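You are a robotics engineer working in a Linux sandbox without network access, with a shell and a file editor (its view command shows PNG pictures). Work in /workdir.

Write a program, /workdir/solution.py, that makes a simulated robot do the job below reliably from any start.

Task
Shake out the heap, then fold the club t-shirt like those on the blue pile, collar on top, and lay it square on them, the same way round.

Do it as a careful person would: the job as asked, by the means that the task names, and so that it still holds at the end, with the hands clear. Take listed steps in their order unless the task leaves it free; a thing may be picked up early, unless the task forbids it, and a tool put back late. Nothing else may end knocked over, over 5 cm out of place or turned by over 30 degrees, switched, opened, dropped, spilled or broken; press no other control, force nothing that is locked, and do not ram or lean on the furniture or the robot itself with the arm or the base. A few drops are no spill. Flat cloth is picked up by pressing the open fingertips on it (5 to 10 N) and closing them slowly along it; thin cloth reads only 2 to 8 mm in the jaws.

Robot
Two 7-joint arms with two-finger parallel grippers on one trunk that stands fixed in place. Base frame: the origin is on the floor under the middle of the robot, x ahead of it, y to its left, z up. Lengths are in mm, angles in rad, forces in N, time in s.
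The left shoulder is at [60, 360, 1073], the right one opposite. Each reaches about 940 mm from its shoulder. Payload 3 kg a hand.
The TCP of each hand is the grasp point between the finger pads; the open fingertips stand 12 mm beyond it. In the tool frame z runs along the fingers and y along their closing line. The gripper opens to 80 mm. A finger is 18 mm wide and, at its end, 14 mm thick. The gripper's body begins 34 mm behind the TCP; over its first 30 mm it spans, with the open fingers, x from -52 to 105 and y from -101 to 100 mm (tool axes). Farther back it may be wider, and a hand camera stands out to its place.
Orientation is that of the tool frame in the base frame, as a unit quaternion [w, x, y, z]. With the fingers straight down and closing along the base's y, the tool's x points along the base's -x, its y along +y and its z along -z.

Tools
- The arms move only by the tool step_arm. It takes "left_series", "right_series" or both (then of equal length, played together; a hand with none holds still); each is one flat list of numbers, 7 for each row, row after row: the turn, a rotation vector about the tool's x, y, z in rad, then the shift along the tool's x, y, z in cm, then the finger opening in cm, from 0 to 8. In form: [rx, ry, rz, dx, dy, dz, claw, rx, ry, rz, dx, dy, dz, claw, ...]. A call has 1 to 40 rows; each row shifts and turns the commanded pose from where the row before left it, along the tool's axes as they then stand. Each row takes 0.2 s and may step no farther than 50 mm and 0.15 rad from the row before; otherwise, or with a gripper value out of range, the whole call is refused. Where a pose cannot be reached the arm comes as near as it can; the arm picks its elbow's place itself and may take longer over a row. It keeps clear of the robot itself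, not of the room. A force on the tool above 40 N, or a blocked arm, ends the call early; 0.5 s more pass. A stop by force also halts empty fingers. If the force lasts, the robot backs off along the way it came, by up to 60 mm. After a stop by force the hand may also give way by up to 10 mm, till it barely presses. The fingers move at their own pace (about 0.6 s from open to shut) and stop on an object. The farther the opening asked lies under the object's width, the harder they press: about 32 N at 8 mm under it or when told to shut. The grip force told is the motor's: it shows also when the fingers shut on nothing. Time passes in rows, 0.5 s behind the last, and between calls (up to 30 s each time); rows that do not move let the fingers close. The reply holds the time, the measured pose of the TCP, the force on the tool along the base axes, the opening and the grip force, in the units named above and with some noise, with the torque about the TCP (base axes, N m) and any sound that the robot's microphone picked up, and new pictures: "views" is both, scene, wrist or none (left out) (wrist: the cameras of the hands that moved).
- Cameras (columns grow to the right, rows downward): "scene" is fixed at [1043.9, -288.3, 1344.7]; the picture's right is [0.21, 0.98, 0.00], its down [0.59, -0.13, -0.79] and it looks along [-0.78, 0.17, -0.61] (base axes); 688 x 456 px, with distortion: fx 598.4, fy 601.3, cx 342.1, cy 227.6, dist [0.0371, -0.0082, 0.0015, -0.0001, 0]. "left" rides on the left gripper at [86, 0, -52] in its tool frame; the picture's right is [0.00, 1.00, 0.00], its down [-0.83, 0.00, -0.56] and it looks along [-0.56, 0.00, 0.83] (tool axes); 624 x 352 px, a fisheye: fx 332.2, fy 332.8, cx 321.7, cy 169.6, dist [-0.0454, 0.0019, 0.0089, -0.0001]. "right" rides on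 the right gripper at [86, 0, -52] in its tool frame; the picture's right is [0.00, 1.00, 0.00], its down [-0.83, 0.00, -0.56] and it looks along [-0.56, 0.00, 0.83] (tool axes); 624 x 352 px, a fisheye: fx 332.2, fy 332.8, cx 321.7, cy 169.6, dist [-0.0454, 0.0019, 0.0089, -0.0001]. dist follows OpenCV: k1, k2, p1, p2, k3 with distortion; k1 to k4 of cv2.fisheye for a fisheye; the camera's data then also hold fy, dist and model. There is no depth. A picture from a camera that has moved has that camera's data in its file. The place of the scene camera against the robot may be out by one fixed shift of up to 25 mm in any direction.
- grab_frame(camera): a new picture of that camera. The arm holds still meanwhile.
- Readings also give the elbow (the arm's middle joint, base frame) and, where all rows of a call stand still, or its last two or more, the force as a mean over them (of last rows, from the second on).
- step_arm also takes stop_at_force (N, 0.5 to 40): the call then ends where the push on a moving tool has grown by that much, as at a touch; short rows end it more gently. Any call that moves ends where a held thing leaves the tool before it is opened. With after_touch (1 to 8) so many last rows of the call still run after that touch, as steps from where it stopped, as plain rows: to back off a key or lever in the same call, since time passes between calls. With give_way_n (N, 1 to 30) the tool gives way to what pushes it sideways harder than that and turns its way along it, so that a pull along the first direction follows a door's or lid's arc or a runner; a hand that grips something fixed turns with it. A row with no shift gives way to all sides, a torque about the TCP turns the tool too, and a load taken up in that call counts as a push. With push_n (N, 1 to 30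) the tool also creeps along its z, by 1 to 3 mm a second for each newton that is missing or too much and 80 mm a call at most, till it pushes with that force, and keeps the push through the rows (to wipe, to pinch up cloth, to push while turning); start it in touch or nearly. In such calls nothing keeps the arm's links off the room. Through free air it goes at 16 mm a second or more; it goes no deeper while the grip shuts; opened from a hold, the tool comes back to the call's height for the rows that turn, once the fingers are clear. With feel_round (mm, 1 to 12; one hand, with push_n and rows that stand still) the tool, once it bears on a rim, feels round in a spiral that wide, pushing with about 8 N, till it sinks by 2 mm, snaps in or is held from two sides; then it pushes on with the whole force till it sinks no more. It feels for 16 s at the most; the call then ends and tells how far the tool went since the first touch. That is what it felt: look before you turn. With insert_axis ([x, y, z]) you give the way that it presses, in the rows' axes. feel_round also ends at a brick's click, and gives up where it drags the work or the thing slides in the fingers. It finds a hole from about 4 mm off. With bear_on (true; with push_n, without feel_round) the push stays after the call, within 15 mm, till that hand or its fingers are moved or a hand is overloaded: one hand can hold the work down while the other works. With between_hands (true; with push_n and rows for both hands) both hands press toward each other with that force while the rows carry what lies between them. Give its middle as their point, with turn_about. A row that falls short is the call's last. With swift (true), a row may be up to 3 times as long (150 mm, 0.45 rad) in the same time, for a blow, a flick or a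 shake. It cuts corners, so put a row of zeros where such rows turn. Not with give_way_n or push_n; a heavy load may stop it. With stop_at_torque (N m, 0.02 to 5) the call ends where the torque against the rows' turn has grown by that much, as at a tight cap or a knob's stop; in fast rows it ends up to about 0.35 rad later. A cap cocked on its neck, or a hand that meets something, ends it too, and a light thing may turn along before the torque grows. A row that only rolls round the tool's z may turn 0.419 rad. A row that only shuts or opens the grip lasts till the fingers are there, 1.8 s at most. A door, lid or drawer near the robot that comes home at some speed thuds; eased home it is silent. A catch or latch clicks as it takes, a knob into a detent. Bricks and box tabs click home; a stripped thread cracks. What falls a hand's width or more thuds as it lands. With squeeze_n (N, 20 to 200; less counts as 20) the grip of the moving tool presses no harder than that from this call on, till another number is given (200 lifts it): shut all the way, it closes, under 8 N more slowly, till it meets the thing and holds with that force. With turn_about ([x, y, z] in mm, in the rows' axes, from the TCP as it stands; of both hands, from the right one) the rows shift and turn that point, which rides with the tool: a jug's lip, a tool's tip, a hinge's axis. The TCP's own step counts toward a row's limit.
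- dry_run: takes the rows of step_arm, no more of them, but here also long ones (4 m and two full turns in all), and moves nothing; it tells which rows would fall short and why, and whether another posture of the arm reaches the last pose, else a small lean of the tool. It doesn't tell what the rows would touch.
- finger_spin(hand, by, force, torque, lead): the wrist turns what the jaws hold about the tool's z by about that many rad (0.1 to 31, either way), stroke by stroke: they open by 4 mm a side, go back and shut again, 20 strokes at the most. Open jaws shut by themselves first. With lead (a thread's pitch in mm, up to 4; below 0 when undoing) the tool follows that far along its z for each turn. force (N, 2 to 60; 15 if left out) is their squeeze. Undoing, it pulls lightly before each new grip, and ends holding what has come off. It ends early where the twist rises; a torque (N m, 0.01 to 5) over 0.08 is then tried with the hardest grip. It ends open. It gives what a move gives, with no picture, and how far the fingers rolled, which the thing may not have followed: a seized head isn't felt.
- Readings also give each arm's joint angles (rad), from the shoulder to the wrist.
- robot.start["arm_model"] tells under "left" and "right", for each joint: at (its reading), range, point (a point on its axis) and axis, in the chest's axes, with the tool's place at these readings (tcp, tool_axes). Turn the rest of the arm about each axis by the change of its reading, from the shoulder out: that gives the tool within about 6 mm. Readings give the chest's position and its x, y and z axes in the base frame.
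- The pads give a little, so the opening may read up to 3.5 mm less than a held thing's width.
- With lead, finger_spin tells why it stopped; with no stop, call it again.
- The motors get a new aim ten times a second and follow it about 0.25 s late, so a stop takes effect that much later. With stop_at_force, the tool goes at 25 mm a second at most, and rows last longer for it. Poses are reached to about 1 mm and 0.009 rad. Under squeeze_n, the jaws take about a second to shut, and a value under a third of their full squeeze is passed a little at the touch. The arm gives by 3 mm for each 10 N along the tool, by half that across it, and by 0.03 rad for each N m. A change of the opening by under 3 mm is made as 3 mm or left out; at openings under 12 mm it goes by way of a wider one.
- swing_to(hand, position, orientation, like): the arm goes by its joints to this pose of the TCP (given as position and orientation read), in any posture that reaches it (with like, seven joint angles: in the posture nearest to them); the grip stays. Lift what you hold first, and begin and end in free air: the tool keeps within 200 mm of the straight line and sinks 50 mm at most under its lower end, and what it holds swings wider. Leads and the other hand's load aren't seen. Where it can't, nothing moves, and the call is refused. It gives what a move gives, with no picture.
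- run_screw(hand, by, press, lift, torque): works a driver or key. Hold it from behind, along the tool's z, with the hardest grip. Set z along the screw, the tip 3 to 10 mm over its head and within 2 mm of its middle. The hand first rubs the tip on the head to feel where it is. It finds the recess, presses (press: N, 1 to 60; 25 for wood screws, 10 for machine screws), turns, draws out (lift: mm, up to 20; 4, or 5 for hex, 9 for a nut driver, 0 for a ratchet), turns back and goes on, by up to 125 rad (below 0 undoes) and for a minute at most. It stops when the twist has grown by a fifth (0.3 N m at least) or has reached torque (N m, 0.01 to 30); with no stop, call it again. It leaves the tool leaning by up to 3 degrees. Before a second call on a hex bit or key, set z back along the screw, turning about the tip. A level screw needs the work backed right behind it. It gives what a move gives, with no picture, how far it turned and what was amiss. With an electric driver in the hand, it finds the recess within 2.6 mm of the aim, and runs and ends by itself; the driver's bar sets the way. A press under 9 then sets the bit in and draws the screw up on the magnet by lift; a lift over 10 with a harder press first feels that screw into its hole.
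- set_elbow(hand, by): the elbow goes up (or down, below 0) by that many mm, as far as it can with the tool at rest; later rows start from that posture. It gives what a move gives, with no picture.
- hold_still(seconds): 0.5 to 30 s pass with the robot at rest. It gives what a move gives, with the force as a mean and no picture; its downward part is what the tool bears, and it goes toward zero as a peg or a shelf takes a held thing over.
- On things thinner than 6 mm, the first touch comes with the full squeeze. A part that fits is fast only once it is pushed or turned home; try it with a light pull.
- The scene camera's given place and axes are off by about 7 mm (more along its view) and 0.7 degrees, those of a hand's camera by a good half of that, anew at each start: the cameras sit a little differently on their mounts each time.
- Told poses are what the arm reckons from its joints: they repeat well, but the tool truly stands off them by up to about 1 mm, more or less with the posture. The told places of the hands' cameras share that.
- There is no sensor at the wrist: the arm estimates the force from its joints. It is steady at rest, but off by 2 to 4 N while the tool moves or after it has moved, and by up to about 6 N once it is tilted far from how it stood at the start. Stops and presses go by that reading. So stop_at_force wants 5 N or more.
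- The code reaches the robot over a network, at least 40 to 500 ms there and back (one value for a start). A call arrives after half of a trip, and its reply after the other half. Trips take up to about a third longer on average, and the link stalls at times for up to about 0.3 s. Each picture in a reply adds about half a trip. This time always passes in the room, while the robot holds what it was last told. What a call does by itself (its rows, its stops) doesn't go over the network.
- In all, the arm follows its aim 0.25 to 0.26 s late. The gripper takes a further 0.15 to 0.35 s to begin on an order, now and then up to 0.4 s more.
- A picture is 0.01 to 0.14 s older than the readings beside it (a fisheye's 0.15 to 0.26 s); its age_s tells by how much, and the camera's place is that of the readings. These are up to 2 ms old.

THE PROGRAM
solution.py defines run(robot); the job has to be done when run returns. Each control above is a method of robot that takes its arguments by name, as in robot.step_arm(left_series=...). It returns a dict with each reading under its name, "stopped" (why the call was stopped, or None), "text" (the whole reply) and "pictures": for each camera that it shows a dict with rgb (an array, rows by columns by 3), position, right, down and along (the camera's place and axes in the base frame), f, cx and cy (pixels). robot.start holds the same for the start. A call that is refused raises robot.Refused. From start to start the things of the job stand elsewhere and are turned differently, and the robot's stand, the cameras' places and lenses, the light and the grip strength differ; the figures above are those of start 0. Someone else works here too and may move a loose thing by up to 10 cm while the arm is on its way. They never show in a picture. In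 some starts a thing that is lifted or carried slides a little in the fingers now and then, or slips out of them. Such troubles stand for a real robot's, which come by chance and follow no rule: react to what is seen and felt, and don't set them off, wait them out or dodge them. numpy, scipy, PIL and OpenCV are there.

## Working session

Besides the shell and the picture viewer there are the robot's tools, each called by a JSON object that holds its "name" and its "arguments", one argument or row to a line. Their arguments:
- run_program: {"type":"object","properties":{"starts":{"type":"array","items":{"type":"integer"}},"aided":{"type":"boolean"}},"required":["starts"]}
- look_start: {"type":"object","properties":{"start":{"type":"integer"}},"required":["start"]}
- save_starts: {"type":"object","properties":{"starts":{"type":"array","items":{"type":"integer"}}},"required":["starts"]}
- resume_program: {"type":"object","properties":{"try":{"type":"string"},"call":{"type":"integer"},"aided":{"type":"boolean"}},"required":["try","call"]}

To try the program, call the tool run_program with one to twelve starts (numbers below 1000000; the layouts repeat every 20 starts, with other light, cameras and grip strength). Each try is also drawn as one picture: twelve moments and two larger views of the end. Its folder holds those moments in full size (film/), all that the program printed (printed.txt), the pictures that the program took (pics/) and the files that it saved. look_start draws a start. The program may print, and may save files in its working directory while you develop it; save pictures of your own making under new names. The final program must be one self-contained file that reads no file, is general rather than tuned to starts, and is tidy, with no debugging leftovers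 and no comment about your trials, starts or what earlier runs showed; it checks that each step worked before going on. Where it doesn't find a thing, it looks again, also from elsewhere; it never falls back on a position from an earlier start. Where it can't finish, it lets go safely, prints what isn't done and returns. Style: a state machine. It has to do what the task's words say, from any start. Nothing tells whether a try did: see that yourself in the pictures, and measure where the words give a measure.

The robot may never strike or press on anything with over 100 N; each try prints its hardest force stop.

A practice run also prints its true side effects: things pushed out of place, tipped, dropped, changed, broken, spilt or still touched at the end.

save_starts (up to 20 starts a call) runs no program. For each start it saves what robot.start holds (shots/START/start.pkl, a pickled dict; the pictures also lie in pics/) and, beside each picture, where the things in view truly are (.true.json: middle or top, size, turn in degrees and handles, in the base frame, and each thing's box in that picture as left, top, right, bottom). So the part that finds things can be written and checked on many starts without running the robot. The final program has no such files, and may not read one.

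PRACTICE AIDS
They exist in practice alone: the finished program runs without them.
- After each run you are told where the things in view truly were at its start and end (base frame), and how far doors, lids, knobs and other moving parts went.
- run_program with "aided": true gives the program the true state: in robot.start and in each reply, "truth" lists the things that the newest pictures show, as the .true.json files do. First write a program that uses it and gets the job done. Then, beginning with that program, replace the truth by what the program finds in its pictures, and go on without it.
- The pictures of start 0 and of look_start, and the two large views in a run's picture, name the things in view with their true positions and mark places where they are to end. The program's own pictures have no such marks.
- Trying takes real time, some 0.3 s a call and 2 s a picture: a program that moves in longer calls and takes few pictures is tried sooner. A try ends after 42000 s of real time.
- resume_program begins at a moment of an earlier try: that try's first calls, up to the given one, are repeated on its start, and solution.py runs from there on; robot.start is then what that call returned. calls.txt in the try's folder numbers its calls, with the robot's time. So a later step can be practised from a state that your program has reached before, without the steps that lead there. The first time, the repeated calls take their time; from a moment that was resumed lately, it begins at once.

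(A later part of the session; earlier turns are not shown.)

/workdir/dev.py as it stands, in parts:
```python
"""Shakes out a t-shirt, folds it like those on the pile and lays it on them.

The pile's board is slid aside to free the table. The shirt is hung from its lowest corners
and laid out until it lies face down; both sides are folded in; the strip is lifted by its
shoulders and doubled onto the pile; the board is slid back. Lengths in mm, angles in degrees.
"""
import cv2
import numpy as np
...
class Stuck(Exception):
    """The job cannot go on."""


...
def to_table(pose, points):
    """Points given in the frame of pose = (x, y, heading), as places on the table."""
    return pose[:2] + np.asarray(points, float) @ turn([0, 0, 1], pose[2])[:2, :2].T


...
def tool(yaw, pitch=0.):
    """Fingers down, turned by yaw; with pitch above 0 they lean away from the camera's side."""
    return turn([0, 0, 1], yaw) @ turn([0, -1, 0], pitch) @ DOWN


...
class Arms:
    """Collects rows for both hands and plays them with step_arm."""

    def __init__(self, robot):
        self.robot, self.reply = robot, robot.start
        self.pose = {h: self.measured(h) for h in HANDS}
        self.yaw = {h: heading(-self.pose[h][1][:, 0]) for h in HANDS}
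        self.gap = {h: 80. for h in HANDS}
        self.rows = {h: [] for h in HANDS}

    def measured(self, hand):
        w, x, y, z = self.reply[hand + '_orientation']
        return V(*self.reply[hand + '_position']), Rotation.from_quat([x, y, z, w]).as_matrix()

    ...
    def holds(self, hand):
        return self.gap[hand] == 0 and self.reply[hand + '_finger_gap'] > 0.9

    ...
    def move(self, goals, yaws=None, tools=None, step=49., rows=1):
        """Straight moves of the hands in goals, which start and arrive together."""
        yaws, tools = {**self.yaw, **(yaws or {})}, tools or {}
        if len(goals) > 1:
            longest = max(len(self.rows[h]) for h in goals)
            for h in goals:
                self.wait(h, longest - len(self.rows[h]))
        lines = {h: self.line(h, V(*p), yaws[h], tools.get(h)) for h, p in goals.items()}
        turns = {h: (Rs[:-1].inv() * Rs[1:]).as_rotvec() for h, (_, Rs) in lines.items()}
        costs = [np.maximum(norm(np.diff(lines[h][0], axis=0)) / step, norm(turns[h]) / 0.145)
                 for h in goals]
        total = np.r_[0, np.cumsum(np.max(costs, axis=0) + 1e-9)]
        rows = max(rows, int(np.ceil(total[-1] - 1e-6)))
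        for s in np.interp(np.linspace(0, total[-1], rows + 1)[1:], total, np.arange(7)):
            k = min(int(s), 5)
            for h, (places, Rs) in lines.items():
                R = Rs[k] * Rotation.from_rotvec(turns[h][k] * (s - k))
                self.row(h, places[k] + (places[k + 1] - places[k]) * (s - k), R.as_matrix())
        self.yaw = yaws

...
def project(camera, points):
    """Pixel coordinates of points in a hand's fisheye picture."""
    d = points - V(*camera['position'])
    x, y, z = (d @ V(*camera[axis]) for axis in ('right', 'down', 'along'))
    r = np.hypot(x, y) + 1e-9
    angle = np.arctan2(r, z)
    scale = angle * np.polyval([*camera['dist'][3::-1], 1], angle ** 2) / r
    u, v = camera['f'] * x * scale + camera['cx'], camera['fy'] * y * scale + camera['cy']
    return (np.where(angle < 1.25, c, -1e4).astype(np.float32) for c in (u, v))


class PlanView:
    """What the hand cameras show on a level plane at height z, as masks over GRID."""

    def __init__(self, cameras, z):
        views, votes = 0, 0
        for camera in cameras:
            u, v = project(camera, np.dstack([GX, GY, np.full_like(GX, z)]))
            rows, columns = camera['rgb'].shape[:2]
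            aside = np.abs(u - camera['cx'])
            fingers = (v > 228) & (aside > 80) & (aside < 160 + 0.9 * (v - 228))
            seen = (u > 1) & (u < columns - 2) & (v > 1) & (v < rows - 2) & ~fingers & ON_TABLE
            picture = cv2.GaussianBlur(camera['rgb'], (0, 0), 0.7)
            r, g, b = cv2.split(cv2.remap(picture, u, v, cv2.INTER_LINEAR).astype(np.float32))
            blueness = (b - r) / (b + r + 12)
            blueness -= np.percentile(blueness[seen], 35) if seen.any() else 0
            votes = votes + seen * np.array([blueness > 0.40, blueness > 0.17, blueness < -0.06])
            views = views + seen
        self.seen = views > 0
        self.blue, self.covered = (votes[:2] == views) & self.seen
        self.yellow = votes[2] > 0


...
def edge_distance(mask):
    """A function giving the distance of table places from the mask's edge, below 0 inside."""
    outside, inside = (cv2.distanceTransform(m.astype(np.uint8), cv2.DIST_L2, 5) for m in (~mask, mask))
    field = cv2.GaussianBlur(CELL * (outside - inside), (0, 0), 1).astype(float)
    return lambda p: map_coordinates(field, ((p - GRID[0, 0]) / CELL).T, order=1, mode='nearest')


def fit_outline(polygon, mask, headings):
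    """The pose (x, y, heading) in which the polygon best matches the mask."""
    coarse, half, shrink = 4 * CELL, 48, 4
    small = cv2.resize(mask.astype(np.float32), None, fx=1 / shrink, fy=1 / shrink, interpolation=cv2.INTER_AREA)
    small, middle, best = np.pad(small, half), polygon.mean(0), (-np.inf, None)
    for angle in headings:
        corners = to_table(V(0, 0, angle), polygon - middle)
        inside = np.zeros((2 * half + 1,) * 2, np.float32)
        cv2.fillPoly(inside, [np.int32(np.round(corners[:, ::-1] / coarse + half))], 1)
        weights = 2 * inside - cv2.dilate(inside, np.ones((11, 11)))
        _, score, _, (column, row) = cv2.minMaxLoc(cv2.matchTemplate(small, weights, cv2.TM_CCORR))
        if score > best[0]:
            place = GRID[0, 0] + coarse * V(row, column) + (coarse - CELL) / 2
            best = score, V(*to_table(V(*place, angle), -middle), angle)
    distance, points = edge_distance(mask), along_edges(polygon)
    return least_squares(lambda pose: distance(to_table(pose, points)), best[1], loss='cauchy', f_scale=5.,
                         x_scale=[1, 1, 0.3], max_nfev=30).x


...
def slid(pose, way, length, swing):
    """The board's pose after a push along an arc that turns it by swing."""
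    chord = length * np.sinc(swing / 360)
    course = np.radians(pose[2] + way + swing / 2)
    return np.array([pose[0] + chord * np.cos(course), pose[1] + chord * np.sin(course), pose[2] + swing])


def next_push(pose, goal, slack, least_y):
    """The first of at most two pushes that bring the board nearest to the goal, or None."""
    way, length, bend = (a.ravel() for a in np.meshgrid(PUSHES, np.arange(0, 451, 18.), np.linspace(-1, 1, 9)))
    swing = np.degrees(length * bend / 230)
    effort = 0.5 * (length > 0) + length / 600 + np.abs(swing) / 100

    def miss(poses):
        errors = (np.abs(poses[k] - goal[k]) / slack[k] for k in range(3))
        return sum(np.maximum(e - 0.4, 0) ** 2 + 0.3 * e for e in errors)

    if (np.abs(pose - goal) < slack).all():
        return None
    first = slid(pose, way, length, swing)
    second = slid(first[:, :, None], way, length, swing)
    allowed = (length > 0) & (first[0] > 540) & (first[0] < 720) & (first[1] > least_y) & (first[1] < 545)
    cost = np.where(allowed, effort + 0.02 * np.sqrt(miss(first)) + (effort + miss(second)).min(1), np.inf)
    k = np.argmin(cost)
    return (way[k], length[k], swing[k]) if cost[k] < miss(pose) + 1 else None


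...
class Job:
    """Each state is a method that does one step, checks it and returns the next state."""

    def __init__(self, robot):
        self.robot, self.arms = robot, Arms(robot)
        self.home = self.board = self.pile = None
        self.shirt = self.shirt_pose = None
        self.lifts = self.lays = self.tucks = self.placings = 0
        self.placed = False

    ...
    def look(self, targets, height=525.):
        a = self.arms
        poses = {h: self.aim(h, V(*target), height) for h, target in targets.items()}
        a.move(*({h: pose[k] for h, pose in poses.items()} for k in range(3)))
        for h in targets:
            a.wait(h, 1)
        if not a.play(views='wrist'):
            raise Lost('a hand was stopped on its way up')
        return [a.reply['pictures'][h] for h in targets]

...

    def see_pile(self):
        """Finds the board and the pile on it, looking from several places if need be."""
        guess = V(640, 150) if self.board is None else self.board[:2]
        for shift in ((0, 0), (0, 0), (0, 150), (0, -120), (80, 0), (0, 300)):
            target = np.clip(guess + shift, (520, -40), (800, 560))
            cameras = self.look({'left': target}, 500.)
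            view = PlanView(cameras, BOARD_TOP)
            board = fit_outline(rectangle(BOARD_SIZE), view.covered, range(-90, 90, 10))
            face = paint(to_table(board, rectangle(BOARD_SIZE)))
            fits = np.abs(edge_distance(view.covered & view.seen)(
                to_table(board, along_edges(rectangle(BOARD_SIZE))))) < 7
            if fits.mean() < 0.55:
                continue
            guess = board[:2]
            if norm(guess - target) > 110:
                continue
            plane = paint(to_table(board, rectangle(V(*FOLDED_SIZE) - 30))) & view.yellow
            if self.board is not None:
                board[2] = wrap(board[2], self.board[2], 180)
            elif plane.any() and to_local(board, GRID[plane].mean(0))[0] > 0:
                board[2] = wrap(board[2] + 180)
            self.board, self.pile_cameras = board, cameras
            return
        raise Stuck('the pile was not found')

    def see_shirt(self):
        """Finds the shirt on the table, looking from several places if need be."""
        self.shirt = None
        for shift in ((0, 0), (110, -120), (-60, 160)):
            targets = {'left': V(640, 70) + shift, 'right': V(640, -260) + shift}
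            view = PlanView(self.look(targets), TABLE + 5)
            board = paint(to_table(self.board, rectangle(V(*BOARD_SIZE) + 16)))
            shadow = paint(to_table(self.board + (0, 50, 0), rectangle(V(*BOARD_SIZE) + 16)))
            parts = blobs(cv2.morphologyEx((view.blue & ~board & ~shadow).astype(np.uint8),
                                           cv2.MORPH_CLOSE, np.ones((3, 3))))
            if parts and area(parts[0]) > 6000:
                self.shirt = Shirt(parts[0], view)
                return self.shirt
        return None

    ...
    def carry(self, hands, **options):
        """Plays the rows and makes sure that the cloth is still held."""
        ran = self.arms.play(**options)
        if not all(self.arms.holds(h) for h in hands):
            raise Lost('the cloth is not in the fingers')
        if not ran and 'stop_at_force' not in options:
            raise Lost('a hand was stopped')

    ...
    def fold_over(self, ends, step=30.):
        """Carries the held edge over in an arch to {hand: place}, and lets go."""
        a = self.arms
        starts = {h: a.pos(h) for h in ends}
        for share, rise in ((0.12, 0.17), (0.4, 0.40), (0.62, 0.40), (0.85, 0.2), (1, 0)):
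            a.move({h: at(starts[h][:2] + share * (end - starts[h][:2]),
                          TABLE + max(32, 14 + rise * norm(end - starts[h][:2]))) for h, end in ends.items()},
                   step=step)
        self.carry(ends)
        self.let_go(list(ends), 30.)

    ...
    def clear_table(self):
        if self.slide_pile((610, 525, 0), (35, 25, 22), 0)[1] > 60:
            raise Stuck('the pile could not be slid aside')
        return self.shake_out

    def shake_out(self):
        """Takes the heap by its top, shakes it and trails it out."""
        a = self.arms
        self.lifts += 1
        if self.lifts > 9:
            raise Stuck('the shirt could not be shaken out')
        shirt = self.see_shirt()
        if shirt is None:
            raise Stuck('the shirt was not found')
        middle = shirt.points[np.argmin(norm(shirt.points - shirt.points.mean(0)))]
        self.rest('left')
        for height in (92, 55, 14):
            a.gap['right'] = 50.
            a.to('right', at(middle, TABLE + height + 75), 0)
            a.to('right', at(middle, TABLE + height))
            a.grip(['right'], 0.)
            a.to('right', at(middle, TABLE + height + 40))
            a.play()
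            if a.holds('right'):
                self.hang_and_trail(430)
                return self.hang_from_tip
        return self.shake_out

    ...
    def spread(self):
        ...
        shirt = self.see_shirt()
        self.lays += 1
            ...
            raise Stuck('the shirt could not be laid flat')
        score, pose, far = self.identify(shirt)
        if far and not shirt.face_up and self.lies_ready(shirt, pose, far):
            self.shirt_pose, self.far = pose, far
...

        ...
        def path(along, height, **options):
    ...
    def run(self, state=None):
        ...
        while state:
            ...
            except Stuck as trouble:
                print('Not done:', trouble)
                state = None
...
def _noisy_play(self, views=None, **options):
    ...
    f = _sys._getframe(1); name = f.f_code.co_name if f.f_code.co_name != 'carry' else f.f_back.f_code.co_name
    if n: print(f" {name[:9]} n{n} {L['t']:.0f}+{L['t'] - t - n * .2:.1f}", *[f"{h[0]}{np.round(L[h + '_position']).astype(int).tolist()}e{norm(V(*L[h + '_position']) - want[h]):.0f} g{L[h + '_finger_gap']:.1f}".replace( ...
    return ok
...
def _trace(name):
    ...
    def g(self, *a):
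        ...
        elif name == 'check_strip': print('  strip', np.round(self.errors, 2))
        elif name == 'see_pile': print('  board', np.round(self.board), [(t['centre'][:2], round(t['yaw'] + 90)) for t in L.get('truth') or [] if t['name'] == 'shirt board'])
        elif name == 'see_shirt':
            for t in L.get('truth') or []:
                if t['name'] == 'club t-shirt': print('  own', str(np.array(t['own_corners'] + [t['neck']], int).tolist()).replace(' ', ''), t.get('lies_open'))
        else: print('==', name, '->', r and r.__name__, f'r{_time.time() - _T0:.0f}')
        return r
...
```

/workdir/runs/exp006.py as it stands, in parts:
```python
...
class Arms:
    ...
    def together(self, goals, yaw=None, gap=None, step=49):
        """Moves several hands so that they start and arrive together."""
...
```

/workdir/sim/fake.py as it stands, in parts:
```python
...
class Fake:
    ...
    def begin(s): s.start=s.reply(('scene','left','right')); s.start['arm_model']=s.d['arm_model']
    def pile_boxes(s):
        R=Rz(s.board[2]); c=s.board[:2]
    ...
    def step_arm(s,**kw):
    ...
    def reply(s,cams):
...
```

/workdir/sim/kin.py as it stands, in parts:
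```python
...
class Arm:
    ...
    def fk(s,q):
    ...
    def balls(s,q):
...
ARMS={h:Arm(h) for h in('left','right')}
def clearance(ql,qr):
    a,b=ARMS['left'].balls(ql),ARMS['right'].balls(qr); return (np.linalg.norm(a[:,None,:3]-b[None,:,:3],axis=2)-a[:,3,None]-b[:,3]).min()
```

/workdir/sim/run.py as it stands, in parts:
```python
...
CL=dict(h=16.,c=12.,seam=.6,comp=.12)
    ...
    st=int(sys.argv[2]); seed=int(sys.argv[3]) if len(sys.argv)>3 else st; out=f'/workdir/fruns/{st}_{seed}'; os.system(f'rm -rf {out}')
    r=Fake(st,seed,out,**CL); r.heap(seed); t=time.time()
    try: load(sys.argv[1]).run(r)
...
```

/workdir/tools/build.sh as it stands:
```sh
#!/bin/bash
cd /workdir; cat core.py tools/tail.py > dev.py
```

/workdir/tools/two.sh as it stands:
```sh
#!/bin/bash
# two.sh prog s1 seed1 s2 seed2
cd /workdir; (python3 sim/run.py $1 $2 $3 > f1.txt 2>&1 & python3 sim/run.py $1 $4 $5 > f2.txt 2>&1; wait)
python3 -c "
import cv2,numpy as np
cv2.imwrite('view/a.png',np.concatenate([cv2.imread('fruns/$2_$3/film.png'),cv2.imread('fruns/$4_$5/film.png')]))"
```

View /workdir/view/a.png

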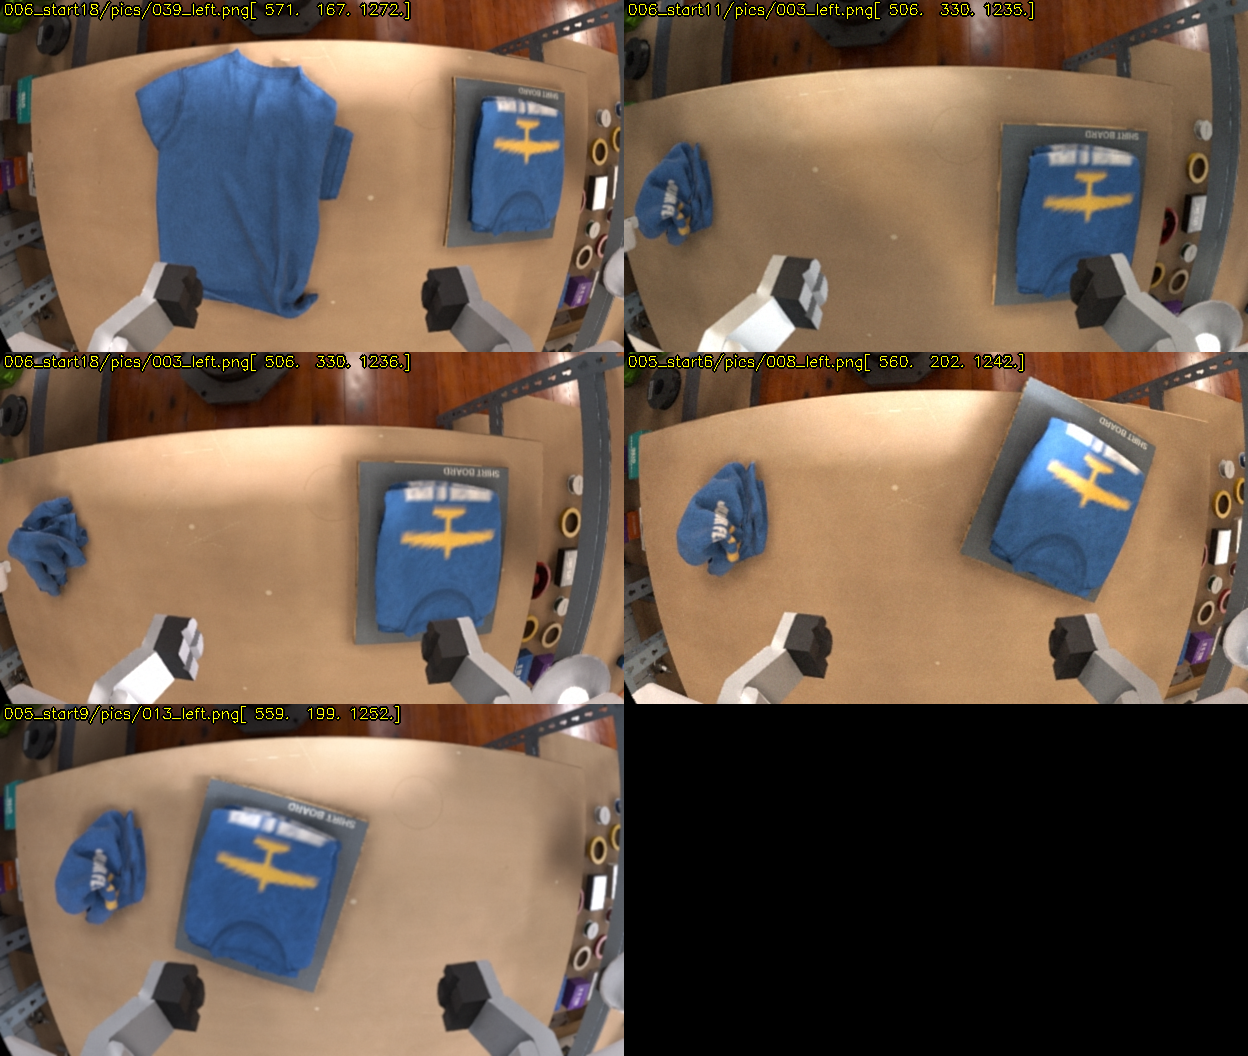

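```bash
cd /workdir; cp core.py lab/core_v3.py; cat > core.py <<'E'
"""Shakes out a t-shirt, folds it like those on the pile and lays it on them.

The pile's board is slid aside to free the table. The shirt is hung from its lowest corners,
shaken and laid out until it lies crosswise and face down. Both sides are folded in, and the hem
is folded up to the shoulders. The packet is lifted by its collar end and laid on the pile, which
turns it face up. The board is slid back. Lengths are in mm, angles in degrees.
"""
import cv2
import numpy as np
from scipy.ndimage import map_coordinates
from scipy.optimize import least_squares
from scipy.spatial.transform import Rotation

HANDS = ('left', 'right')
SIDE = {'left': 1, 'right': -1}
OTHER = {'left': 'right', 'right': 'left'}
SHOULDER = {h: np.array([60., 360. * SIDE[h], 1073.]) for h in HANDS}
DOWN = np.diag([-1., 1., -1.])          # fingers straight down, closing along y
CAMERA = np.array([86., 0., -52.])      # a hand's camera in its tool frame
WRIST_NEAREST, WRIST_FARTHEST = 350, 680
WRIST_ROOM = 252                        # least distance between the two wrists
PINCH_REACH = 835

TABLE, BOARD_TOP, PILE_TOP = 740., 755., 796.
TABLE_NEAR, TABLE_RIGHT, TABLE_LEFT = 430., -520., 730.
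BOARD_SIZE, FOLDED_SIZE = (300., 260.), (244., 215.)
BOARD_ASIDE = (610., 475., 0.)
FOLD = FOLDED_SIZE[1] / 2               # from the shirt's middle line to a side fold
HEM_FOLD = FOLD - 10                    # the hem end is folded narrower, to lie hidden
NEAR_FOLD_X = 455.

# Half of the shirt's outline: (from the hem towards the collar, from the middle line).
HEM, ARMPIT, CUFF, SLEEVE, SEAM, NECK, NAPE = (np.array(p, float) for p in (
    (0, 180), (282, 180), (248, 207), (350, 268), (422, 152), (465, 54), (447, 0)))
OPEN_HALF = np.array([HEM, ARMPIT, CUFF, SLEEVE, SEAM, NECK, NAPE])
FOLDED_HALF = np.array([(0, HEM_FOLD), (232, FOLD), (442, FOLD), NECK, NAPE])
PACKET_HALF = np.array([(NECK[0] - FOLDED_SIZE[0], FOLD), (442, FOLD), NECK, NAPE])
OPEN_AREA = 178000.
EMBLEM = np.array([305., 0.])

CELL = 2.
GX, GY = np.meshgrid(np.arange(300, 1100, CELL), np.arange(-620, 820, CELL), indexing='ij')
GRID = np.stack([GX, GY], -1)
ON_TABLE = (GX > TABLE_NEAR - 25) & (GY > TABLE_RIGHT) & (GY < TABLE_LEFT)


class Lost(Exception):
    """A move went wrong, or the cloth is not in a hand that should hold it."""


class Stuck(Exception):
    """The job cannot go on."""


# ---------------------------------------------------------------- geometry

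def V(*values):
    return np.array(values, float)


def norm(v):
    return np.linalg.norm(v, axis=-1)


def unit(v):
    return np.asarray(v, float) / (norm(v) + 1e-9)


def at(p, z):
    return V(p[0], p[1], z)


def heading(v):
    return np.degrees(np.arctan2(v[1], v[0]))


def towards(angle):
    return V(np.cos(np.radians(angle)), np.sin(np.radians(angle)))


def wrap(angle, middle=0., period=360.):
    return (angle - middle + period / 2) % period - period / 2 + middle


def turn(axis, angle):
    return cv2.Rodrigues(V(*axis) * np.radians(angle))[0]


def rotvec(R):
    return Rotation.from_matrix(R).as_rotvec()


def to_table(pose, points):
    """Points given in the frame of pose = (x, y, heading), as places on the table."""
    return pose[:2] + np.asarray(points, float) @ turn([0, 0, 1], pose[2])[:2, :2].T


def to_local(pose, points):
    return (np.asarray(points, float) - pose[:2]) @ turn([0, 0, 1], pose[2])[:2, :2]


def rectangle(size):
    return np.array([(1, 1), (-1, 1), (-1, -1), (1, -1)]) * V(*size) / 2


def outline(left, right):
    return np.vstack([left, right[::-1] * [1, -1]])


# ---------------------------------------------------------------- arms

def tool(yaw, pitch=0.):
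    """Fingers down, turned by yaw; with pitch above 0 they lean away from the camera's side."""
    return turn([0, 0, 1], yaw) @ turn([0, -1, 0], pitch) @ DOWN


def tipped(R, way, angle):
    """The tool R with its fingers leaning farther along a level way."""
    return turn([way[1], -way[0], 0], angle) @ R


def wrist(p, R):
    return p - 207 * R[:, 2]


def radial(hand, p):
    return unit(p[:2] - SHOULDER[hand][:2])


def stretch(hand, p):
    return norm(p[:2] - SHOULDER[hand][:2])


def lean(hand, p, yaw):
    """Fingers down, leaning to or from the shoulder no more than the arm's reach demands."""
    R = tool(yaw)
    for _ in range(45):
        arm = wrist(p, R) - SHOULDER[hand]
        along = arm @ R[:, 2]
        if np.hypot(along, norm(arm - along * R[:, 2]) - 88) > WRIST_FARTHEST:
            R = tipped(R, radial(hand, p), 2)
        elif norm(arm) < WRIST_NEAREST:
            R = tipped(R, radial(hand, p), -2)
        else:
            break
    return R


def postures(places, yaws):
    """The tools for hands at places: as upright as their reach and each other allow."""
    tools = {h: lean(h, p, yaws[h]) for h, p in places.items()}
    if len(places) == 2:
        inward = {h: unit((places[OTHER[h]] - places[h])[:2]) for h in HANDS}
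        ease = {h: max(inward[h] @ radial(h, places[h]), 0.01) for h in HANDS}
        for _ in range(25):
            if norm(np.subtract(*(wrist(places[h], tools[h]) for h in HANDS))) > WRIST_ROOM:
                break
            tools = {h: tipped(tools[h], inward[h], 2 * ease[h] / sum(ease.values())) for h in HANDS}
    return tools


def easy_yaw(hand, p):
    """The yaw from which the hand can turn about 150 degrees either way."""
    return heading(radial(hand, p)) - 46


class Arms:
    """Collects rows for both hands and plays them with step_arm."""

    def __init__(self, robot):
        self.robot, self.reply = robot, robot.start
        self.pose = {h: self.measured(h) for h in HANDS}
        self.yaw = {h: self.yaw_of(h) for h in HANDS}
        self.gap = {h: 80. for h in HANDS}
        self.rows = {h: [] for h in HANDS}

    def measured(self, hand):
        w, x, y, z = self.reply[hand + '_orientation']
        return V(*self.reply[hand + '_position']), Rotation.from_quat([x, y, z, w]).as_matrix()

    def yaw_of(self, hand):
        p, R = self.pose[hand]
        return wrap(heading(R[:, 1]) - 90, easy_yaw(hand, p))

    def pos(self, hand):
        return self.pose[hand][0].copy()

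    def span(self):
        return self.pos('left') - self.pos('right')

    def thickness(self, hand):
        return self.reply[hand + '_finger_gap']

    def holds(self, hand):
        return self.gap[hand] == 0 and self.thickness(hand) > 0.9

    def row(self, hand, p, R):
        p0, R0 = self.pose[hand]
        self.rows[hand].append([*rotvec(R0.T @ R), *(R0.T @ (p - p0) / 10), self.gap[hand] / 10])
        self.pose[hand] = p, R

    def wait(self, hands, rows=0):
        """The hands stand still until all collected rows have run, and for some rows more."""
        end = max(map(len, self.rows.values())) + rows
        for h in hands:
            while len(self.rows[h]) < end:
                self.row(h, *self.pose[h])

    def grip(self, hands, gap):
        self.wait(hands)
        self.gap.update({h: gap for h in hands})
        self.wait(hands, 1)

    def lines(self, goals, yaws, tools):
        """For each hand, seven poses on the straight way to its goal."""
        shares = np.linspace(0, 1, 7)
        places = {h: np.linspace(self.pos(h), V(*goal), 7) for h, goal in goals.items()}
        leans = [postures({h: places[h][k] for h in goals},
                          {h: self.yaw[h] + share * (yaws[h] - self.yaw[h]) for h in goals})
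                 for k, share in enumerate(shares)]
        lines = {}
        for h in goals:
            first = rotvec(self.pose[h][1] @ leans[0][h].T)
            last = rotvec(tools[h] @ leans[-1][h].T) if h in tools else np.zeros(3)
            extra = Rotation.from_rotvec(np.linspace(first, last, 7))
            lines[h] = places[h], extra * Rotation.from_matrix([pair[h] for pair in leans])
        return lines

    def move(self, goals, yaws=(), tools=(), step=49., rows=1):
        """Straight moves of the hands in goals, which start and arrive together."""
        self.wait(goals)
        yaws = {**self.yaw, **dict(yaws)}
        lines = self.lines(goals, yaws, tools)
        turns = {h: (Rs[:-1].inv() * Rs[1:]).as_rotvec() for h, (_, Rs) in lines.items()}
        costs = [np.maximum(norm(np.diff(lines[h][0], axis=0)) / step, norm(turns[h]) / 0.145) for h in goals]
        total = np.r_[0, np.cumsum(np.max(costs, axis=0) + 1e-9)]
        rows = max(rows, int(np.ceil(total[-1] - 1e-6)))
        for s in np.interp(np.linspace(0, total[-1], rows + 1)[1:], total, np.arange(7)):
            k = min(int(s), 5)
            for h, (places, Rs) in lines.items():
                R = Rs[k] * Rotation.from_rotvec(turns[h][k] * (s - k))
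                self.row(h, places[k] + (places[k + 1] - places[k]) * (s - k), R.as_matrix())
        self.yaw = yaws

    def to(self, hand, p, yaw=None, R=None, **options):
        self.move({hand: p}, {} if yaw is None else {hand: yaw}, {} if R is None else {hand: R}, **options)

    def shift(self, hands, by, **options):
        self.move({h: self.pos(h) + by for h in hands}, tools={h: self.pose[h][1] for h in hands}, **options)

    def travel(self, goals, yaws, tools):
        """Moves empty hands. Where they start or end close together, they pass side by side."""
        for places, turned in (({h: self.pos(h) for h in goals}, self.yaw), (goals, yaws)):
            if len(goals) == 2 and norm(places['left'] - places['right']) < 255:
                apart = 260 - (places['left'] - places['right'])[1]
                self.move({h: p + (0, SIDE[h] * apart / 2, 70) for h, p in places.items()}, turned)
        self.move(goals, yaws, tools)

    def play(self, views=None, **options):
        """Sends the collected rows; tells whether they all ran as planned."""
        moved = [h for h in HANDS if self.rows[h]]
        self.wait(moved)
        rows, self.rows = self.rows, {h: [] for h in HANDS}
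        count, ran = max(map(len, rows.values())), True
        for i in range(0, count, 40):
            series = {h + '_series': np.ravel(rows[h][i:i + 40]).tolist() for h in moved}
            if views and i + 40 >= count:
                series['views'] = views
            self.reply = self.robot.step_arm(**series, **options)
            if self.reply['stopped']:
                ran = False
                break
        for h in moved:
            (p, R), (true_p, true_R) = self.pose[h], self.measured(h)
            turned = norm(rotvec(true_R.T @ R)) > 0.035
            self.pose[h] = true_p if not ran or norm(true_p - p) > 7 else p, true_R if turned else R
            if turned:
                self.yaw[h] = self.yaw_of(h)
        return ran


# ---------------------------------------------------------------- vision

def project(camera, points):
    """Pixel coordinates of points in a hand's fisheye picture."""
    d = points - V(*camera['position'])
    x, y, z = (d @ V(*camera[axis]) for axis in ('right', 'down', 'along'))
    r = np.hypot(x, y) + 1e-9
    angle = np.arctan2(r, z)
    scale = angle * np.polyval([*camera['dist'][3::-1], 1], angle ** 2) / r
    u, v = camera['f'] * x * scale + camera['cx'], camera['fy'] * y * scale + camera['cy']
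    return (np.where(angle < 1.25, c, -1e4).astype(np.float32) for c in (u, v))


class PlanView:
    """What the hand cameras show on a level plane at height z, as masks over GRID."""

    def __init__(self, cameras, z):
        views, votes = 0, 0
        for camera in cameras:
            u, v = project(camera, np.dstack([GX, GY, np.full_like(GX, z)]))
            rows, columns = camera['rgb'].shape[:2]
            aside = np.abs(u - camera['cx'])
            fingers = (v > 228) & (aside > 80) & (aside < 160 + 0.9 * (v - 228))
            seen = (u > 1) & (u < columns - 2) & (v > 1) & (v < rows - 2) & ~fingers & ON_TABLE
            picture = cv2.GaussianBlur(camera['rgb'], (0, 0), 0.7)
            r, g, b = cv2.split(cv2.remap(picture, u, v, cv2.INTER_LINEAR).astype(np.float32))
            blueness = (b - r) / (b + r + 12)
            blueness -= np.percentile(blueness[seen], 35) if seen.any() else 0
            votes = votes + seen * np.array([blueness > 0.40, blueness > 0.17, blueness < -0.06])
            views = views + seen
        self.seen = views > 0
        self.blue, self.covered = (votes[:2] == views) & self.seen
        self.yellow = votes[2] > 0


def morph(mask, operation, size):
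    return cv2.morphologyEx(mask.astype(np.uint8), operation, np.ones((size, size))) > 0


def largest(mask):
    """The largest connected part of a mask, with its holes filled."""
    mask = morph(morph(mask, cv2.MORPH_CLOSE, 3), cv2.MORPH_OPEN, 3).astype(np.uint8)
    contours = cv2.findContours(mask, cv2.RETR_EXTERNAL, cv2.CHAIN_APPROX_NONE)[0]
    return cv2.drawContours(np.zeros_like(mask), sorted(contours, key=cv2.contourArea)[-1:], -1, 1, -1) > 0


def paint(polygon):
    cells = (polygon - GRID[0, 0])[:, ::-1] / CELL
    return cv2.fillPoly(np.zeros(GX.shape, np.uint8), [np.int32(np.round(cells))], 1) > 0


def area(mask):
    return mask.sum() * CELL ** 2


def along_edges(polygon, spacing=6.):
    return np.vstack([np.linspace(p, q, int(norm(q - p) / spacing) + 1, endpoint=False)
                      for p, q in zip(polygon, np.roll(polygon, -1, 0))])


def edge_distance(mask):
    """A function giving the distance of table places from the mask's edge, below 0 inside."""
    outside, inside = (cv2.distanceTransform(m.astype(np.uint8), cv2.DIST_L2, 5) for m in (~mask, mask))
    field = cv2.GaussianBlur(CELL * (outside - inside), (0, 0), 1).astype(float)
    return lambda p: map_coordinates(field, ((p - GRID[0, 0]) / CELL).T, order=1, mode='nearest')


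def fit_outline(polygon, mask, headings):
    """The pose (x, y, heading) in which the polygon best matches the mask."""
    coarse, half, shrink = 4 * CELL, 48, 4
    small = cv2.resize(mask.astype(np.float32), None, fx=1 / shrink, fy=1 / shrink, interpolation=cv2.INTER_AREA)
    small, middle, best = np.pad(small, half), polygon.mean(0), (-np.inf, None)
    for angle in headings:
        corners = to_table(V(0, 0, angle), polygon - middle)
        inside = np.zeros((2 * half + 1,) * 2, np.float32)
        cv2.fillPoly(inside, [np.int32(np.round(corners[:, ::-1] / coarse + half))], 1)
        weights = 2 * inside - cv2.dilate(inside, np.ones((11, 11)))
        _, score, _, (column, row) = cv2.minMaxLoc(cv2.matchTemplate(small, weights, cv2.TM_CCORR))
        if score > best[0]:
            place = GRID[0, 0] + coarse * V(row, column) + (coarse - CELL) / 2
            best = score, V(*to_table(V(*place, angle), -middle), angle)
    distance, points = edge_distance(mask), along_edges(polygon)
    return least_squares(lambda pose: distance(to_table(pose, points)), best[1], loss='cauchy', f_scale=5.,
                         x_scale=[1, 1, 0.3], max_nfev=30).x


class Shirt:
    """The shirt as it lies on the table."""

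    def __init__(self, mask, view):
        self.mask, self.points = mask, GRID[mask]
        self.share = area(mask) / OPEN_AREA
        emblem = morph(mask, cv2.MORPH_ERODE, 9) & view.yellow
        self.face_up = area(emblem) > 250
        self.emblem = np.median(GRID[emblem], axis=0) if self.face_up else None

    def match(self, left, right, headings):
        """How well, and in which pose, an outline made of two halves fits."""
        polygon = outline(left, right)
        pose = fit_outline(polygon, self.mask, headings)
        inside = paint(to_table(pose, polygon))
        score = (inside & self.mask).sum() / (inside | self.mask).sum()
        if self.face_up and norm(to_local(pose, self.emblem) - EMBLEM) > 75:
            score -= 0.15
        return score, pose

    def identify(self):
        """The best fit as (score, pose, side). If the shirt lies crosswise with its near side
        folded in, side (1 or -1) is the open one; otherwise it is 0."""
        fits = [(*self.match(OPEN_HALF, OPEN_HALF, range(a, a + 90, 10)), 0) for a in (-45, 45, 135, 225)]
        fits += [(*self.match(OPEN_HALF, FOLDED_HALF, range(-120, -59, 10)), 1),
                 (*self.match(FOLDED_HALF, OPEN_HALF, range(60, 121, 10)), -1)]
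        return max(fits, key=lambda fit: fit[0])

    def misfit(self, pose, points):
        return np.abs(edge_distance(self.mask)(to_table(pose, points))).max()

    def corner(self, direction, near=None):
        """A place to pinch the outermost point in a direction, and the way into the cloth."""
        around = self.points
        if near is not None:
            distance = norm(around - near)
            around = around[distance < distance.min() + 60]
        depth = around @ unit(direction)
        tip = around[depth > depth.max() - 3].mean(0)
        inward = unit(self.points[norm(self.points - tip) < 45].mean(0) - tip)
        return np.maximum(tip + 20 * inward, (TABLE_NEAR + 18, -np.inf)), inward

    def side_corners(self, pose, side):
        """The hem's corner and the sleeve's on one side."""
        return [self.corner(to_table(pose, way) - pose[:2], to_table(pose, place * (1, side)))
                for place, way in ((HEM, (-1, side)), (SLEEVE, (0.9, side)))]

    def end_places(self, pose, way, half_width):
        """Two places on the edge at the hem (way -1) or the collar (way 1), the nearer first."""
        local = to_local(pose, self.points)
        places = []
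        for v in (-half_width, half_width):
            along = way * local[np.abs(local[:, 1] - v) < 8, 0]
            if not len(along):
                raise Lost('the folded shirt is too narrow')
            places.append(to_table(pose, (way * along.max(), v)))
        return sorted(places, key=lambda p: p[0])


# ---------------------------------------------------------------- sliding the pile

PUSHES = (90, -90, 0)       # ways of a push in the board's frame: to its left, its right, ahead


def slid(pose, way, length, swing):
    """The board's pose after a push along an arc that turns it by swing."""
    chord = length * np.sinc(swing / 360)
    course = np.radians(pose[2] + way + swing / 2)
    return np.array([pose[0] + chord * np.cos(course), pose[1] + chord * np.sin(course), pose[2] + swing])


def next_push(pose, goal, slack, least_y):
    """The first of at most two pushes that bring the board nearest to the goal, or None."""
    way, length, bend = (a.ravel() for a in np.meshgrid(PUSHES, np.arange(0, 451, 18.), np.linspace(-1, 1, 9)))
    swing = np.degrees(length * bend / 230)
    effort = 0.5 * (length > 0) + length / 600 + np.abs(swing) / 100

    def miss(poses):
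        errors = (np.abs(poses[k] - goal[k]) / slack[k] for k in range(3))
        return sum(np.maximum(e - 0.4, 0) ** 2 + 0.3 * e for e in errors)

    if (np.abs(pose - goal) < slack).all():
        return None
    first = slid(pose, way, length, swing)
    second = slid(first[:, :, None], way, length, swing)
    allowed = (length > 0) & (first[0] > 540) & (first[0] < 720) & (first[1] > least_y) & (first[1] < 500)
    cost = np.where(allowed, effort + 0.02 * np.sqrt(miss(first)) + (effort + miss(second)).min(1), np.inf)
    k = np.argmin(cost)
    return (way[k], length[k], swing[k]) if cost[k] < miss(pose) + 1 else None


def placing_pose(home, least_y):
    """The board's pose nearest to home that lies left of least_y and in the right hand's reach."""
    x, y, angle = (a.ravel() for a in np.meshgrid(
        np.arange(590, 700, 10.), np.arange(60, 480, 10.), np.radians(np.arange(-30, 31, 3.))))
    cos, sin = np.cos(angle), np.sin(angle)
    reach = norm(np.c_[x + 90 * (cos + sin), y + 90 * (sin - cos)] - SHOULDER['right'][:2])
    edge = y - (BOARD_SIZE[1] * cos + BOARD_SIZE[0] * np.abs(sin)) / 2
    poses = np.c_[x, y, np.degrees(angle)]
    cost = np.abs(poses - home) @ (1, 1, 2) + 5 * np.maximum(reach - 820, 0) + 100 * np.maximum(least_y - edge, 0)
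    return poses[np.argmin(cost)]


# ---------------------------------------------------------------- the job

class Job:
    """Each state is a method that does one step, checks it and returns the next state."""

    def __init__(self, robot):
        self.arms = Arms(robot)
        self.home = self.board = self.pile_cameras = None
        self.shirt = self.shirt_pose = self.open_side = self.keeper = None
        self.misses = 0
        self.opened = self.placed = False

    # ---- looking

    def look(self, targets):
        """Pictures of places on the table, one for each of the hands in targets."""
        a, R = self.arms, tool(0, -11)
        a.gap.update({h: 80. for h in targets})
        a.travel({h: V(x - 165, y, TABLE + 540) - R @ CAMERA for h, (x, y) in targets.items()},
                 dict.fromkeys(targets, 0), dict.fromkeys(targets, R))
        a.wait(targets, 1)
        if not a.play(views='wrist'):
            raise Lost('a hand was stopped on its way up')
        return [a.reply['pictures'][h] for h in targets]

    def rest(self, hand):
        self.arms.to(hand, (400, 370 * SIDE[hand], 1120), 0)

    def see_pile(self):
        """Finds the board and the pile on it, looking from several places if need be."""
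        guess = V(640, 150) if self.board is None else self.board[:2]
        for shift in ((0, 0), (0, 0), (0, 150), (0, -120), (80, 0), (0, 300)):
            target = np.clip(guess + shift, (580, 0), (800, 520))
            cameras = self.look({'left': target, 'right': (600, min(target[1] - 300, -190))})[:1]
            view = PlanView(cameras, BOARD_TOP)
            board = fit_outline(rectangle(BOARD_SIZE), view.covered, range(-90, 90, 10))
            edges = to_table(board, along_edges(rectangle(BOARD_SIZE)))
            if np.mean(np.abs(edge_distance(view.covered)(edges)) < 7) < 0.55:
                continue
            guess = board[:2]
            if norm(guess - target) > 110:
                continue
            emblem = paint(to_table(board, rectangle(V(*FOLDED_SIZE) - 30))) & view.yellow
            if self.board is not None:
                board[2] = wrap(board[2], self.board[2], 180)
            elif emblem.any() and to_local(board, GRID[emblem].mean(0))[0] > 0:
                board[2] = wrap(board[2] + 180)
            self.board, self.pile_cameras = board, cameras
            return
        raise Stuck('the pile was not found')

    def see_shirt(self, targets=None, z=TABLE + 5):
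        """Finds the shirt on the table, looking from several places if need be."""
        targets = targets or {'left': (640, 70), 'right': (640, -190)}
        for shift in ((0, 0), (110, -130), (-50, 130)):
            view = PlanView(self.look({h: V(*p) + shift for h, p in targets.items()}), z)
            pile = [paint(to_table(self.board + (d / 2, d, 0), rectangle(BOARD_SIZE))) for d in (0, 45)]
            mask = largest(view.blue & ~pile[0] & ~pile[1])
            if area(mask) > 6000:
                self.shirt = Shirt(mask, view)
                return self.shirt
        raise Stuck('the shirt was not found')

    # ---- sliding the pile

    def push(self, way, length, swing):
        a = self.arms
        depth = BOARD_SIZE[0 if way == 0 else 1] / 2
        offset = -np.clip(16000 * np.radians(swing) / length, -65, 65)
        tilt = -35 if self.placed else -24

        def finger(share, back, z=BOARD_TOP + 2):
            pose = slid(self.board, way, length * share, swing * share) + (0, 0, way)
            yaw = wrap(pose[2] - 180, 90 if way == -90 else -90)
            a.to('left', at(to_table(pose, (-depth - 5 - back, offset)), z), yaw, tool(yaw, tilt))

        self.rest('right')
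        finger(0, 22, TABLE + 170)
        finger(0, 22)
        for share in np.linspace(0, 1, int(length / 33) + 2):
            finger(share, 9)
        finger(1, 25)
        finger(1, 25, TABLE + 190)
        if a.play():
            self.board = slid(self.board, way, length, swing)
        else:
            a.shift(['left'], (0, 0, 170))

    def slide_pile(self, goal, slack, least_y):
        """Pushes the board towards the goal; gives how far off it ends."""
        for _ in range(6):
            push = next_push(self.board, V(*goal), V(*slack), least_y)
            if push is None:
                break
            self.push(*push)
            self.see_pile()
        return np.abs(self.board - goal)

    # ---- handling cloth

    def carry(self, hands, **options):
        """Plays the rows and makes sure that the cloth is still held."""
        ran = self.arms.play(**options)
        if not all(self.arms.holds(h) for h in hands):
            raise Lost('the cloth is not in the fingers')
        if not ran and 'stop_at_force' not in options:
            raise Lost('a hand was stopped')

    def pinch(self, places, yaws, inward=(0, 0), roll=0., opening=44., floor=TABLE):
        """Presses the open fingertips on the cloth, shuts them and lifts a little. With roll,
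        the fingers point inward so that the outer one reaches under a thick edge."""
        a = self.arms
        holding = {h: a.pos(h) for h in HANDS if a.holds(h)}
        tools = postures({**holding, **{h: at(p, floor + 12) for h, p in places.items()}}, {**a.yaw, **yaws})
        goals = {}
        for h, p in places.items():
            tools[h] = R = tipped(tools[h], inward, roll)
            goals[h] = at(p, floor + np.abs(R[2]) @ (9, opening / 2 + 7, 12))
            a.gap[h] = opening
        above = {h: p + (0, 0, 60) for h, p in goals.items()}
        if holding:
            a.move({**holding, **above}, yaws, tools)
        else:
            a.travel(above, yaws, tools)
        a.shift(places, (0, 0, -48))
        a.shift(places, (0, 0, -12), rows=2)
        a.grip(places, opening / 2)
        a.grip(places, 0.)
        a.shift(places, (0, 0, 22))
        self.carry([*holding, *places])

    def pinch_corners(self, corners, swing=0.):
        """Pinches {hand: (place, way into the cloth)} so that the hands can then turn by swing."""
        yaws = {}
        for h, (p, inward) in corners.items():
            if stretch(h, p) > 775:
                yaws[h] = heading(radial(h, p))
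            else:
                yaws[h] = wrap(heading(inward), easy_yaw(h, p) + 20 - swing / 2, 180)
        self.pinch({h: p for h, (p, inward) in corners.items()}, yaws)

    def pinch_end(self, places, inward, inset, roll, opening):
        """Pinches all layers at two places on an end of the folded shirt."""
        yaw = wrap(heading(inward) + 90, 0, 180)
        self.pinch({h: p + inset * inward for h, p in places.items()}, dict.fromkeys(HANDS, yaw), inward, roll, opening)

    def shake(self, hands):
        a = self.arms
        a.wait(hands)
        for h in hands:
            p, R = a.pose[h]
            for swing in (-1, -1.3, -0.3, 0.6, 0, -1, -1.3, -0.6, 0):
                a.row(h, p + V(70 * swing, 0, -25 * abs(swing)), R)
        self.carry(hands, swift=True)

    def let_go(self, hands, gap=40.):
        self.arms.grip(hands, gap)
        self.arms.shift(hands, (0, 0, 90))

    def swing_pair(self, middle, course, span):
        """Carries both hands to either side of middle, the left one towards course, turning
        them with the cloth as far as the wrists allow."""
        a = self.arms
        line, yaws = a.span(), dict(a.yaw)
        start, swing = a.pos('right') + line / 2, wrap(course - heading(line))
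        for share in np.linspace(0, 1, 2 + int(abs(swing) / 35))[1:]:
            half = at(towards(heading(line) + share * swing), 0) * (norm(line) + share * (span - norm(line))) / 2
            goals = {h: start + share * (middle - start) + SIDE[h] * half for h in HANDS}
            a.move(goals, {h: np.clip(yaws[h] + share * swing, *(easy_yaw(h, goals[h]) + V(-130, 145))) for h in HANDS})
        self.carry(HANDS)

    def stretch_out(self, y, height, most):
        """Holds the shirt up across the robot's front, draws it taut and shakes it."""
        a = self.arms
        a.move({h: at(a.pos(h), TABLE + 130) for h in HANDS})
        span = max(norm(a.span()) - 20, 215)
        self.swing_pair(V(640, y, TABLE + height), 90, span)
        a.move({h: a.pos(h) + (0, SIDE[h] * max(most - span, 20) / 2, 0) for h in HANDS}, step=15)
        self.carry(HANDS, stop_at_force=5)
        a.move({h: a.pos(h) - (0, SIDE[h] * 10, 0) for h in HANDS})
        self.shake(HANDS)

    def lay_down(self, ends, depth):
        """Trails the hanging shirt onto the table towards the robot, to {hand: place}. The hand
        that ends nearer to the robot bears more cloth and stays higher."""
        a = self.arms
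        x = max(end[0] for end in ends.values())
        more = {h: x - end[0] for h, end in ends.items()}
        for ahead, height in ((min(x + depth + 20, 900), depth), (min(x + 0.8 * depth, 860), 0.75 * depth)):
            a.move({h: (ahead, ends[h][1], TABLE + height + more[h]) for h in HANDS}, step=38)
        a.move({h: at(ends[h] + (115, 0), TABLE + 100) for h in HANDS}, step=38)
        a.move({h: at(ends[h], TABLE + 32) for h in HANDS}, step=32)

    def fold_over(self, ends, rest=32.):
        """Carries the held edge over in an arch to {hand: place}, and lets go."""
        a = self.arms
        starts = {h: a.pos(h)[:2] for h in HANDS}
        for share, rise in ((0.12, 0.17), (0.4, 0.40), (0.62, 0.40), (0.85, 0.2), (1, 0)):
            a.move({h: at(starts[h] + share * (ends[h] - starts[h]),
                          TABLE + max(rest, 14 + rise * norm(ends[h] - starts[h]))) for h in HANDS}, step=30)
        self.carry(HANDS)
        self.let_go(HANDS, 30.)

    # ---- states

    def find_pile(self):
        self.see_pile()
        self.home = self.board.copy()
        return self.clear_table

    def clear_table(self):
        if self.slide_pile(BOARD_ASIDE, (35, 25, 15), 0)[1] > 60:
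            raise Stuck('the pile could not be slid aside')
        return self.shake_out

    def shake_out(self):
        """The right hand takes the heap by its top, shakes it and trails it out."""
        a, points = self.arms, self.see_shirt().points
        middle = points[np.argmin(norm(points - points.mean(0)))]
        height = 13 if self.shirt.share > 0.3 else (92, 50, 13)[min(self.misses, 2)]
        a.gap['right'] = 50.
        a.move({'left': (400, 370, 1120), 'right': at(middle, TABLE + height + 75)})
        a.shift(['right'], (0, 0, -75), step=30)
        a.grip(['right'], 0.)
        a.shift(['right'], (0, 0, 40))
        a.play()
        if not a.holds('right'):
            self.misses += 1
            return self.shake_out
        a.shift(['right'], (0, 0, 100))
        a.to('right', (630, 60, TABLE + 500))
        self.carry(['right'])
        self.shake(['right'])
        a.to('right', (610, 160, TABLE + 400), step=35)
        a.to('right', (610, -230, TABLE + 75), step=42)
        a.to('right', (610, -310, TABLE + 35), step=35)
        self.let_go(['right'])
        return self.hang_from_tip

    def hang_from_tip(self):
        """The left hand hangs the shirt from an outer corner, shakes it and trails it out."""
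        a, shirt = self.arms, self.shirt if self.seen else self.see_shirt()
        corners = [shirt.corner(towards(angle)) for angle in (90, 45, 135, 180)]
        corners = [c for c in corners if stretch('left', c[0]) < PINCH_REACH]
        if not corners:
            return self.shake_out
        self.rest('right')
        self.pinch_corners({'left': corners[0]})
        a.shift(['left'], (0, 0, 100))
        a.to('left', (630, -60, TABLE + 630), -60)
        self.carry(['left'])
        self.shake(['left'])
        a.to('left', (640, -230, TABLE + 560), step=35)
        a.to('left', (565, 230, TABLE + 100), -90, step=42)
        a.to('left', (550, 320, TABLE + 70), step=35)
        self.carry(['left'])
        return self.stretch_ends

    def stretch_ends(self):
        """The right hand takes the corner that hung lowest. The shirt is stretched between the
        two and laid down; the hand with the cleaner grip keeps it."""
        a = self.arms
        end = self.see_shirt({'right': (640, -130)}).corner(V(0, -1))
        if norm(end[0] - a.pos('left')[:2]) < 300 or stretch('right', end[0]) > PINCH_REACH:
            raise Lost('the shirt is still bunched')
        self.pinch_corners({'right': end})
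        self.keeper = min(HANDS, key=a.thickness)
        self.stretch_out(-10 - 40 * SIDE[self.keeper], 420, 600)
        self.lay_down({h: V(445, a.pos(h)[1]) for h in HANDS}, 330)
        self.let_go([OTHER[self.keeper]])
        self.carry([self.keeper])
        return self.take_neighbour

    def take_neighbour(self):
        """The free hand takes the corner that now hung lowest, a neighbour of the held one."""
        a, keeper, hand = self.arms, self.keeper, OTHER[self.keeper]
        held = a.pos(keeper)[:2]
        shirt = self.see_shirt({hand: (640, held[1] + 330 * SIDE[hand])})
        corners = [shirt.corner(towards(SIDE[hand] * angle)) for angle in (0, 20, 40)]
        corners = [c for c in corners if stretch(hand, c[0]) < PINCH_REACH and norm(c[0] - held) > 210]
        if not corners or shirt.share > 0.62:
            self.let_go([keeper])
            return self.spread
        self.pinch_corners({hand: corners[0]}, wrap(90 - heading(SIDE[hand] * (corners[0][0] - held))))
        self.stretch_out(-50, 560, 540)
        self.lay_down({h: V(455, a.pos(h)[1]) for h in HANDS}, 500)
        self.let_go(HANDS)
        return self.spread

    def spread(self):
        """Lays the shirt out by one side until it has lain open, and lies smooth and face down
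        with its near side folded in."""
        shirt = self.see_shirt()
        score, pose, side = shirt.identify()
        self.opened |= shirt.share > 0.8
        if side and self.opened and not shirt.face_up and self.lies_ready(pose, side):
            self.shirt_pose, self.open_side = pose, side
            return self.fold_far_side
        hold = self.choose_side(pose, [side] if side else [1, -1]) if score > 0.7 else None
        if hold is None:
            self.seen = True
            return self.hang_from_tip
        self.lay_by_side(pose, *hold)
        return self.spread

    def lies_ready(self, pose, side):
        edge = np.linspace((25, HEM[1]), (230, HEM[1]), 8)
        hem = np.linspace((0, HEM[1] - 25), (0, -HEM_FOLD + 35), 8)
        top = np.array([SEAM, (442, FOLD), NECK, NECK * (1, -1), (449, 15 - FOLD)])
        fold = np.linspace((200, -FOLD), (415, -FOLD), 8)
        tail = np.linspace((40, -HEM_FOLD), (200, -FOLD), 6)
        self.errors = [self.shirt.misfit(pose, part * (1, side)) for part in (edge, hem, top, fold, tail)]
        return all(V(*self.errors) < (15, 22, 16, 13, 20))

    def choose_side(self, pose, sides):
        """The best hold within reach, as (corners, the hand at the hem, whether it lands face up)."""
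        holds = []
        for side in sides:
            hem, sleeve = self.shirt.side_corners(pose, side)
            for hand in HANDS:
                corners = {hand: hem, OTHER[hand]: sleeve}
                line = corners['left'][0] - corners['right'][0]
                swing = abs(wrap(heading(line) - 90))
                reach = max(stretch(h, corners[h][0]) for h in HANDS)
                face_up = self.shirt.face_up != (side == SIDE[hand])
                if swing < 115 and reach < PINCH_REACH and norm(line) > 220:
                    holds.append((100 * face_up + 30 * (hand == 'right') + swing / 9, corners, hand, face_up))
        return min(holds, key=lambda hold: hold[0])[1:] if holds else None

    def lay_by_side(self, pose, corners, hem_hand, face_up):
        """Lifts the shirt by a hem corner and the sleeve above it, shakes it and lays it crosswise.
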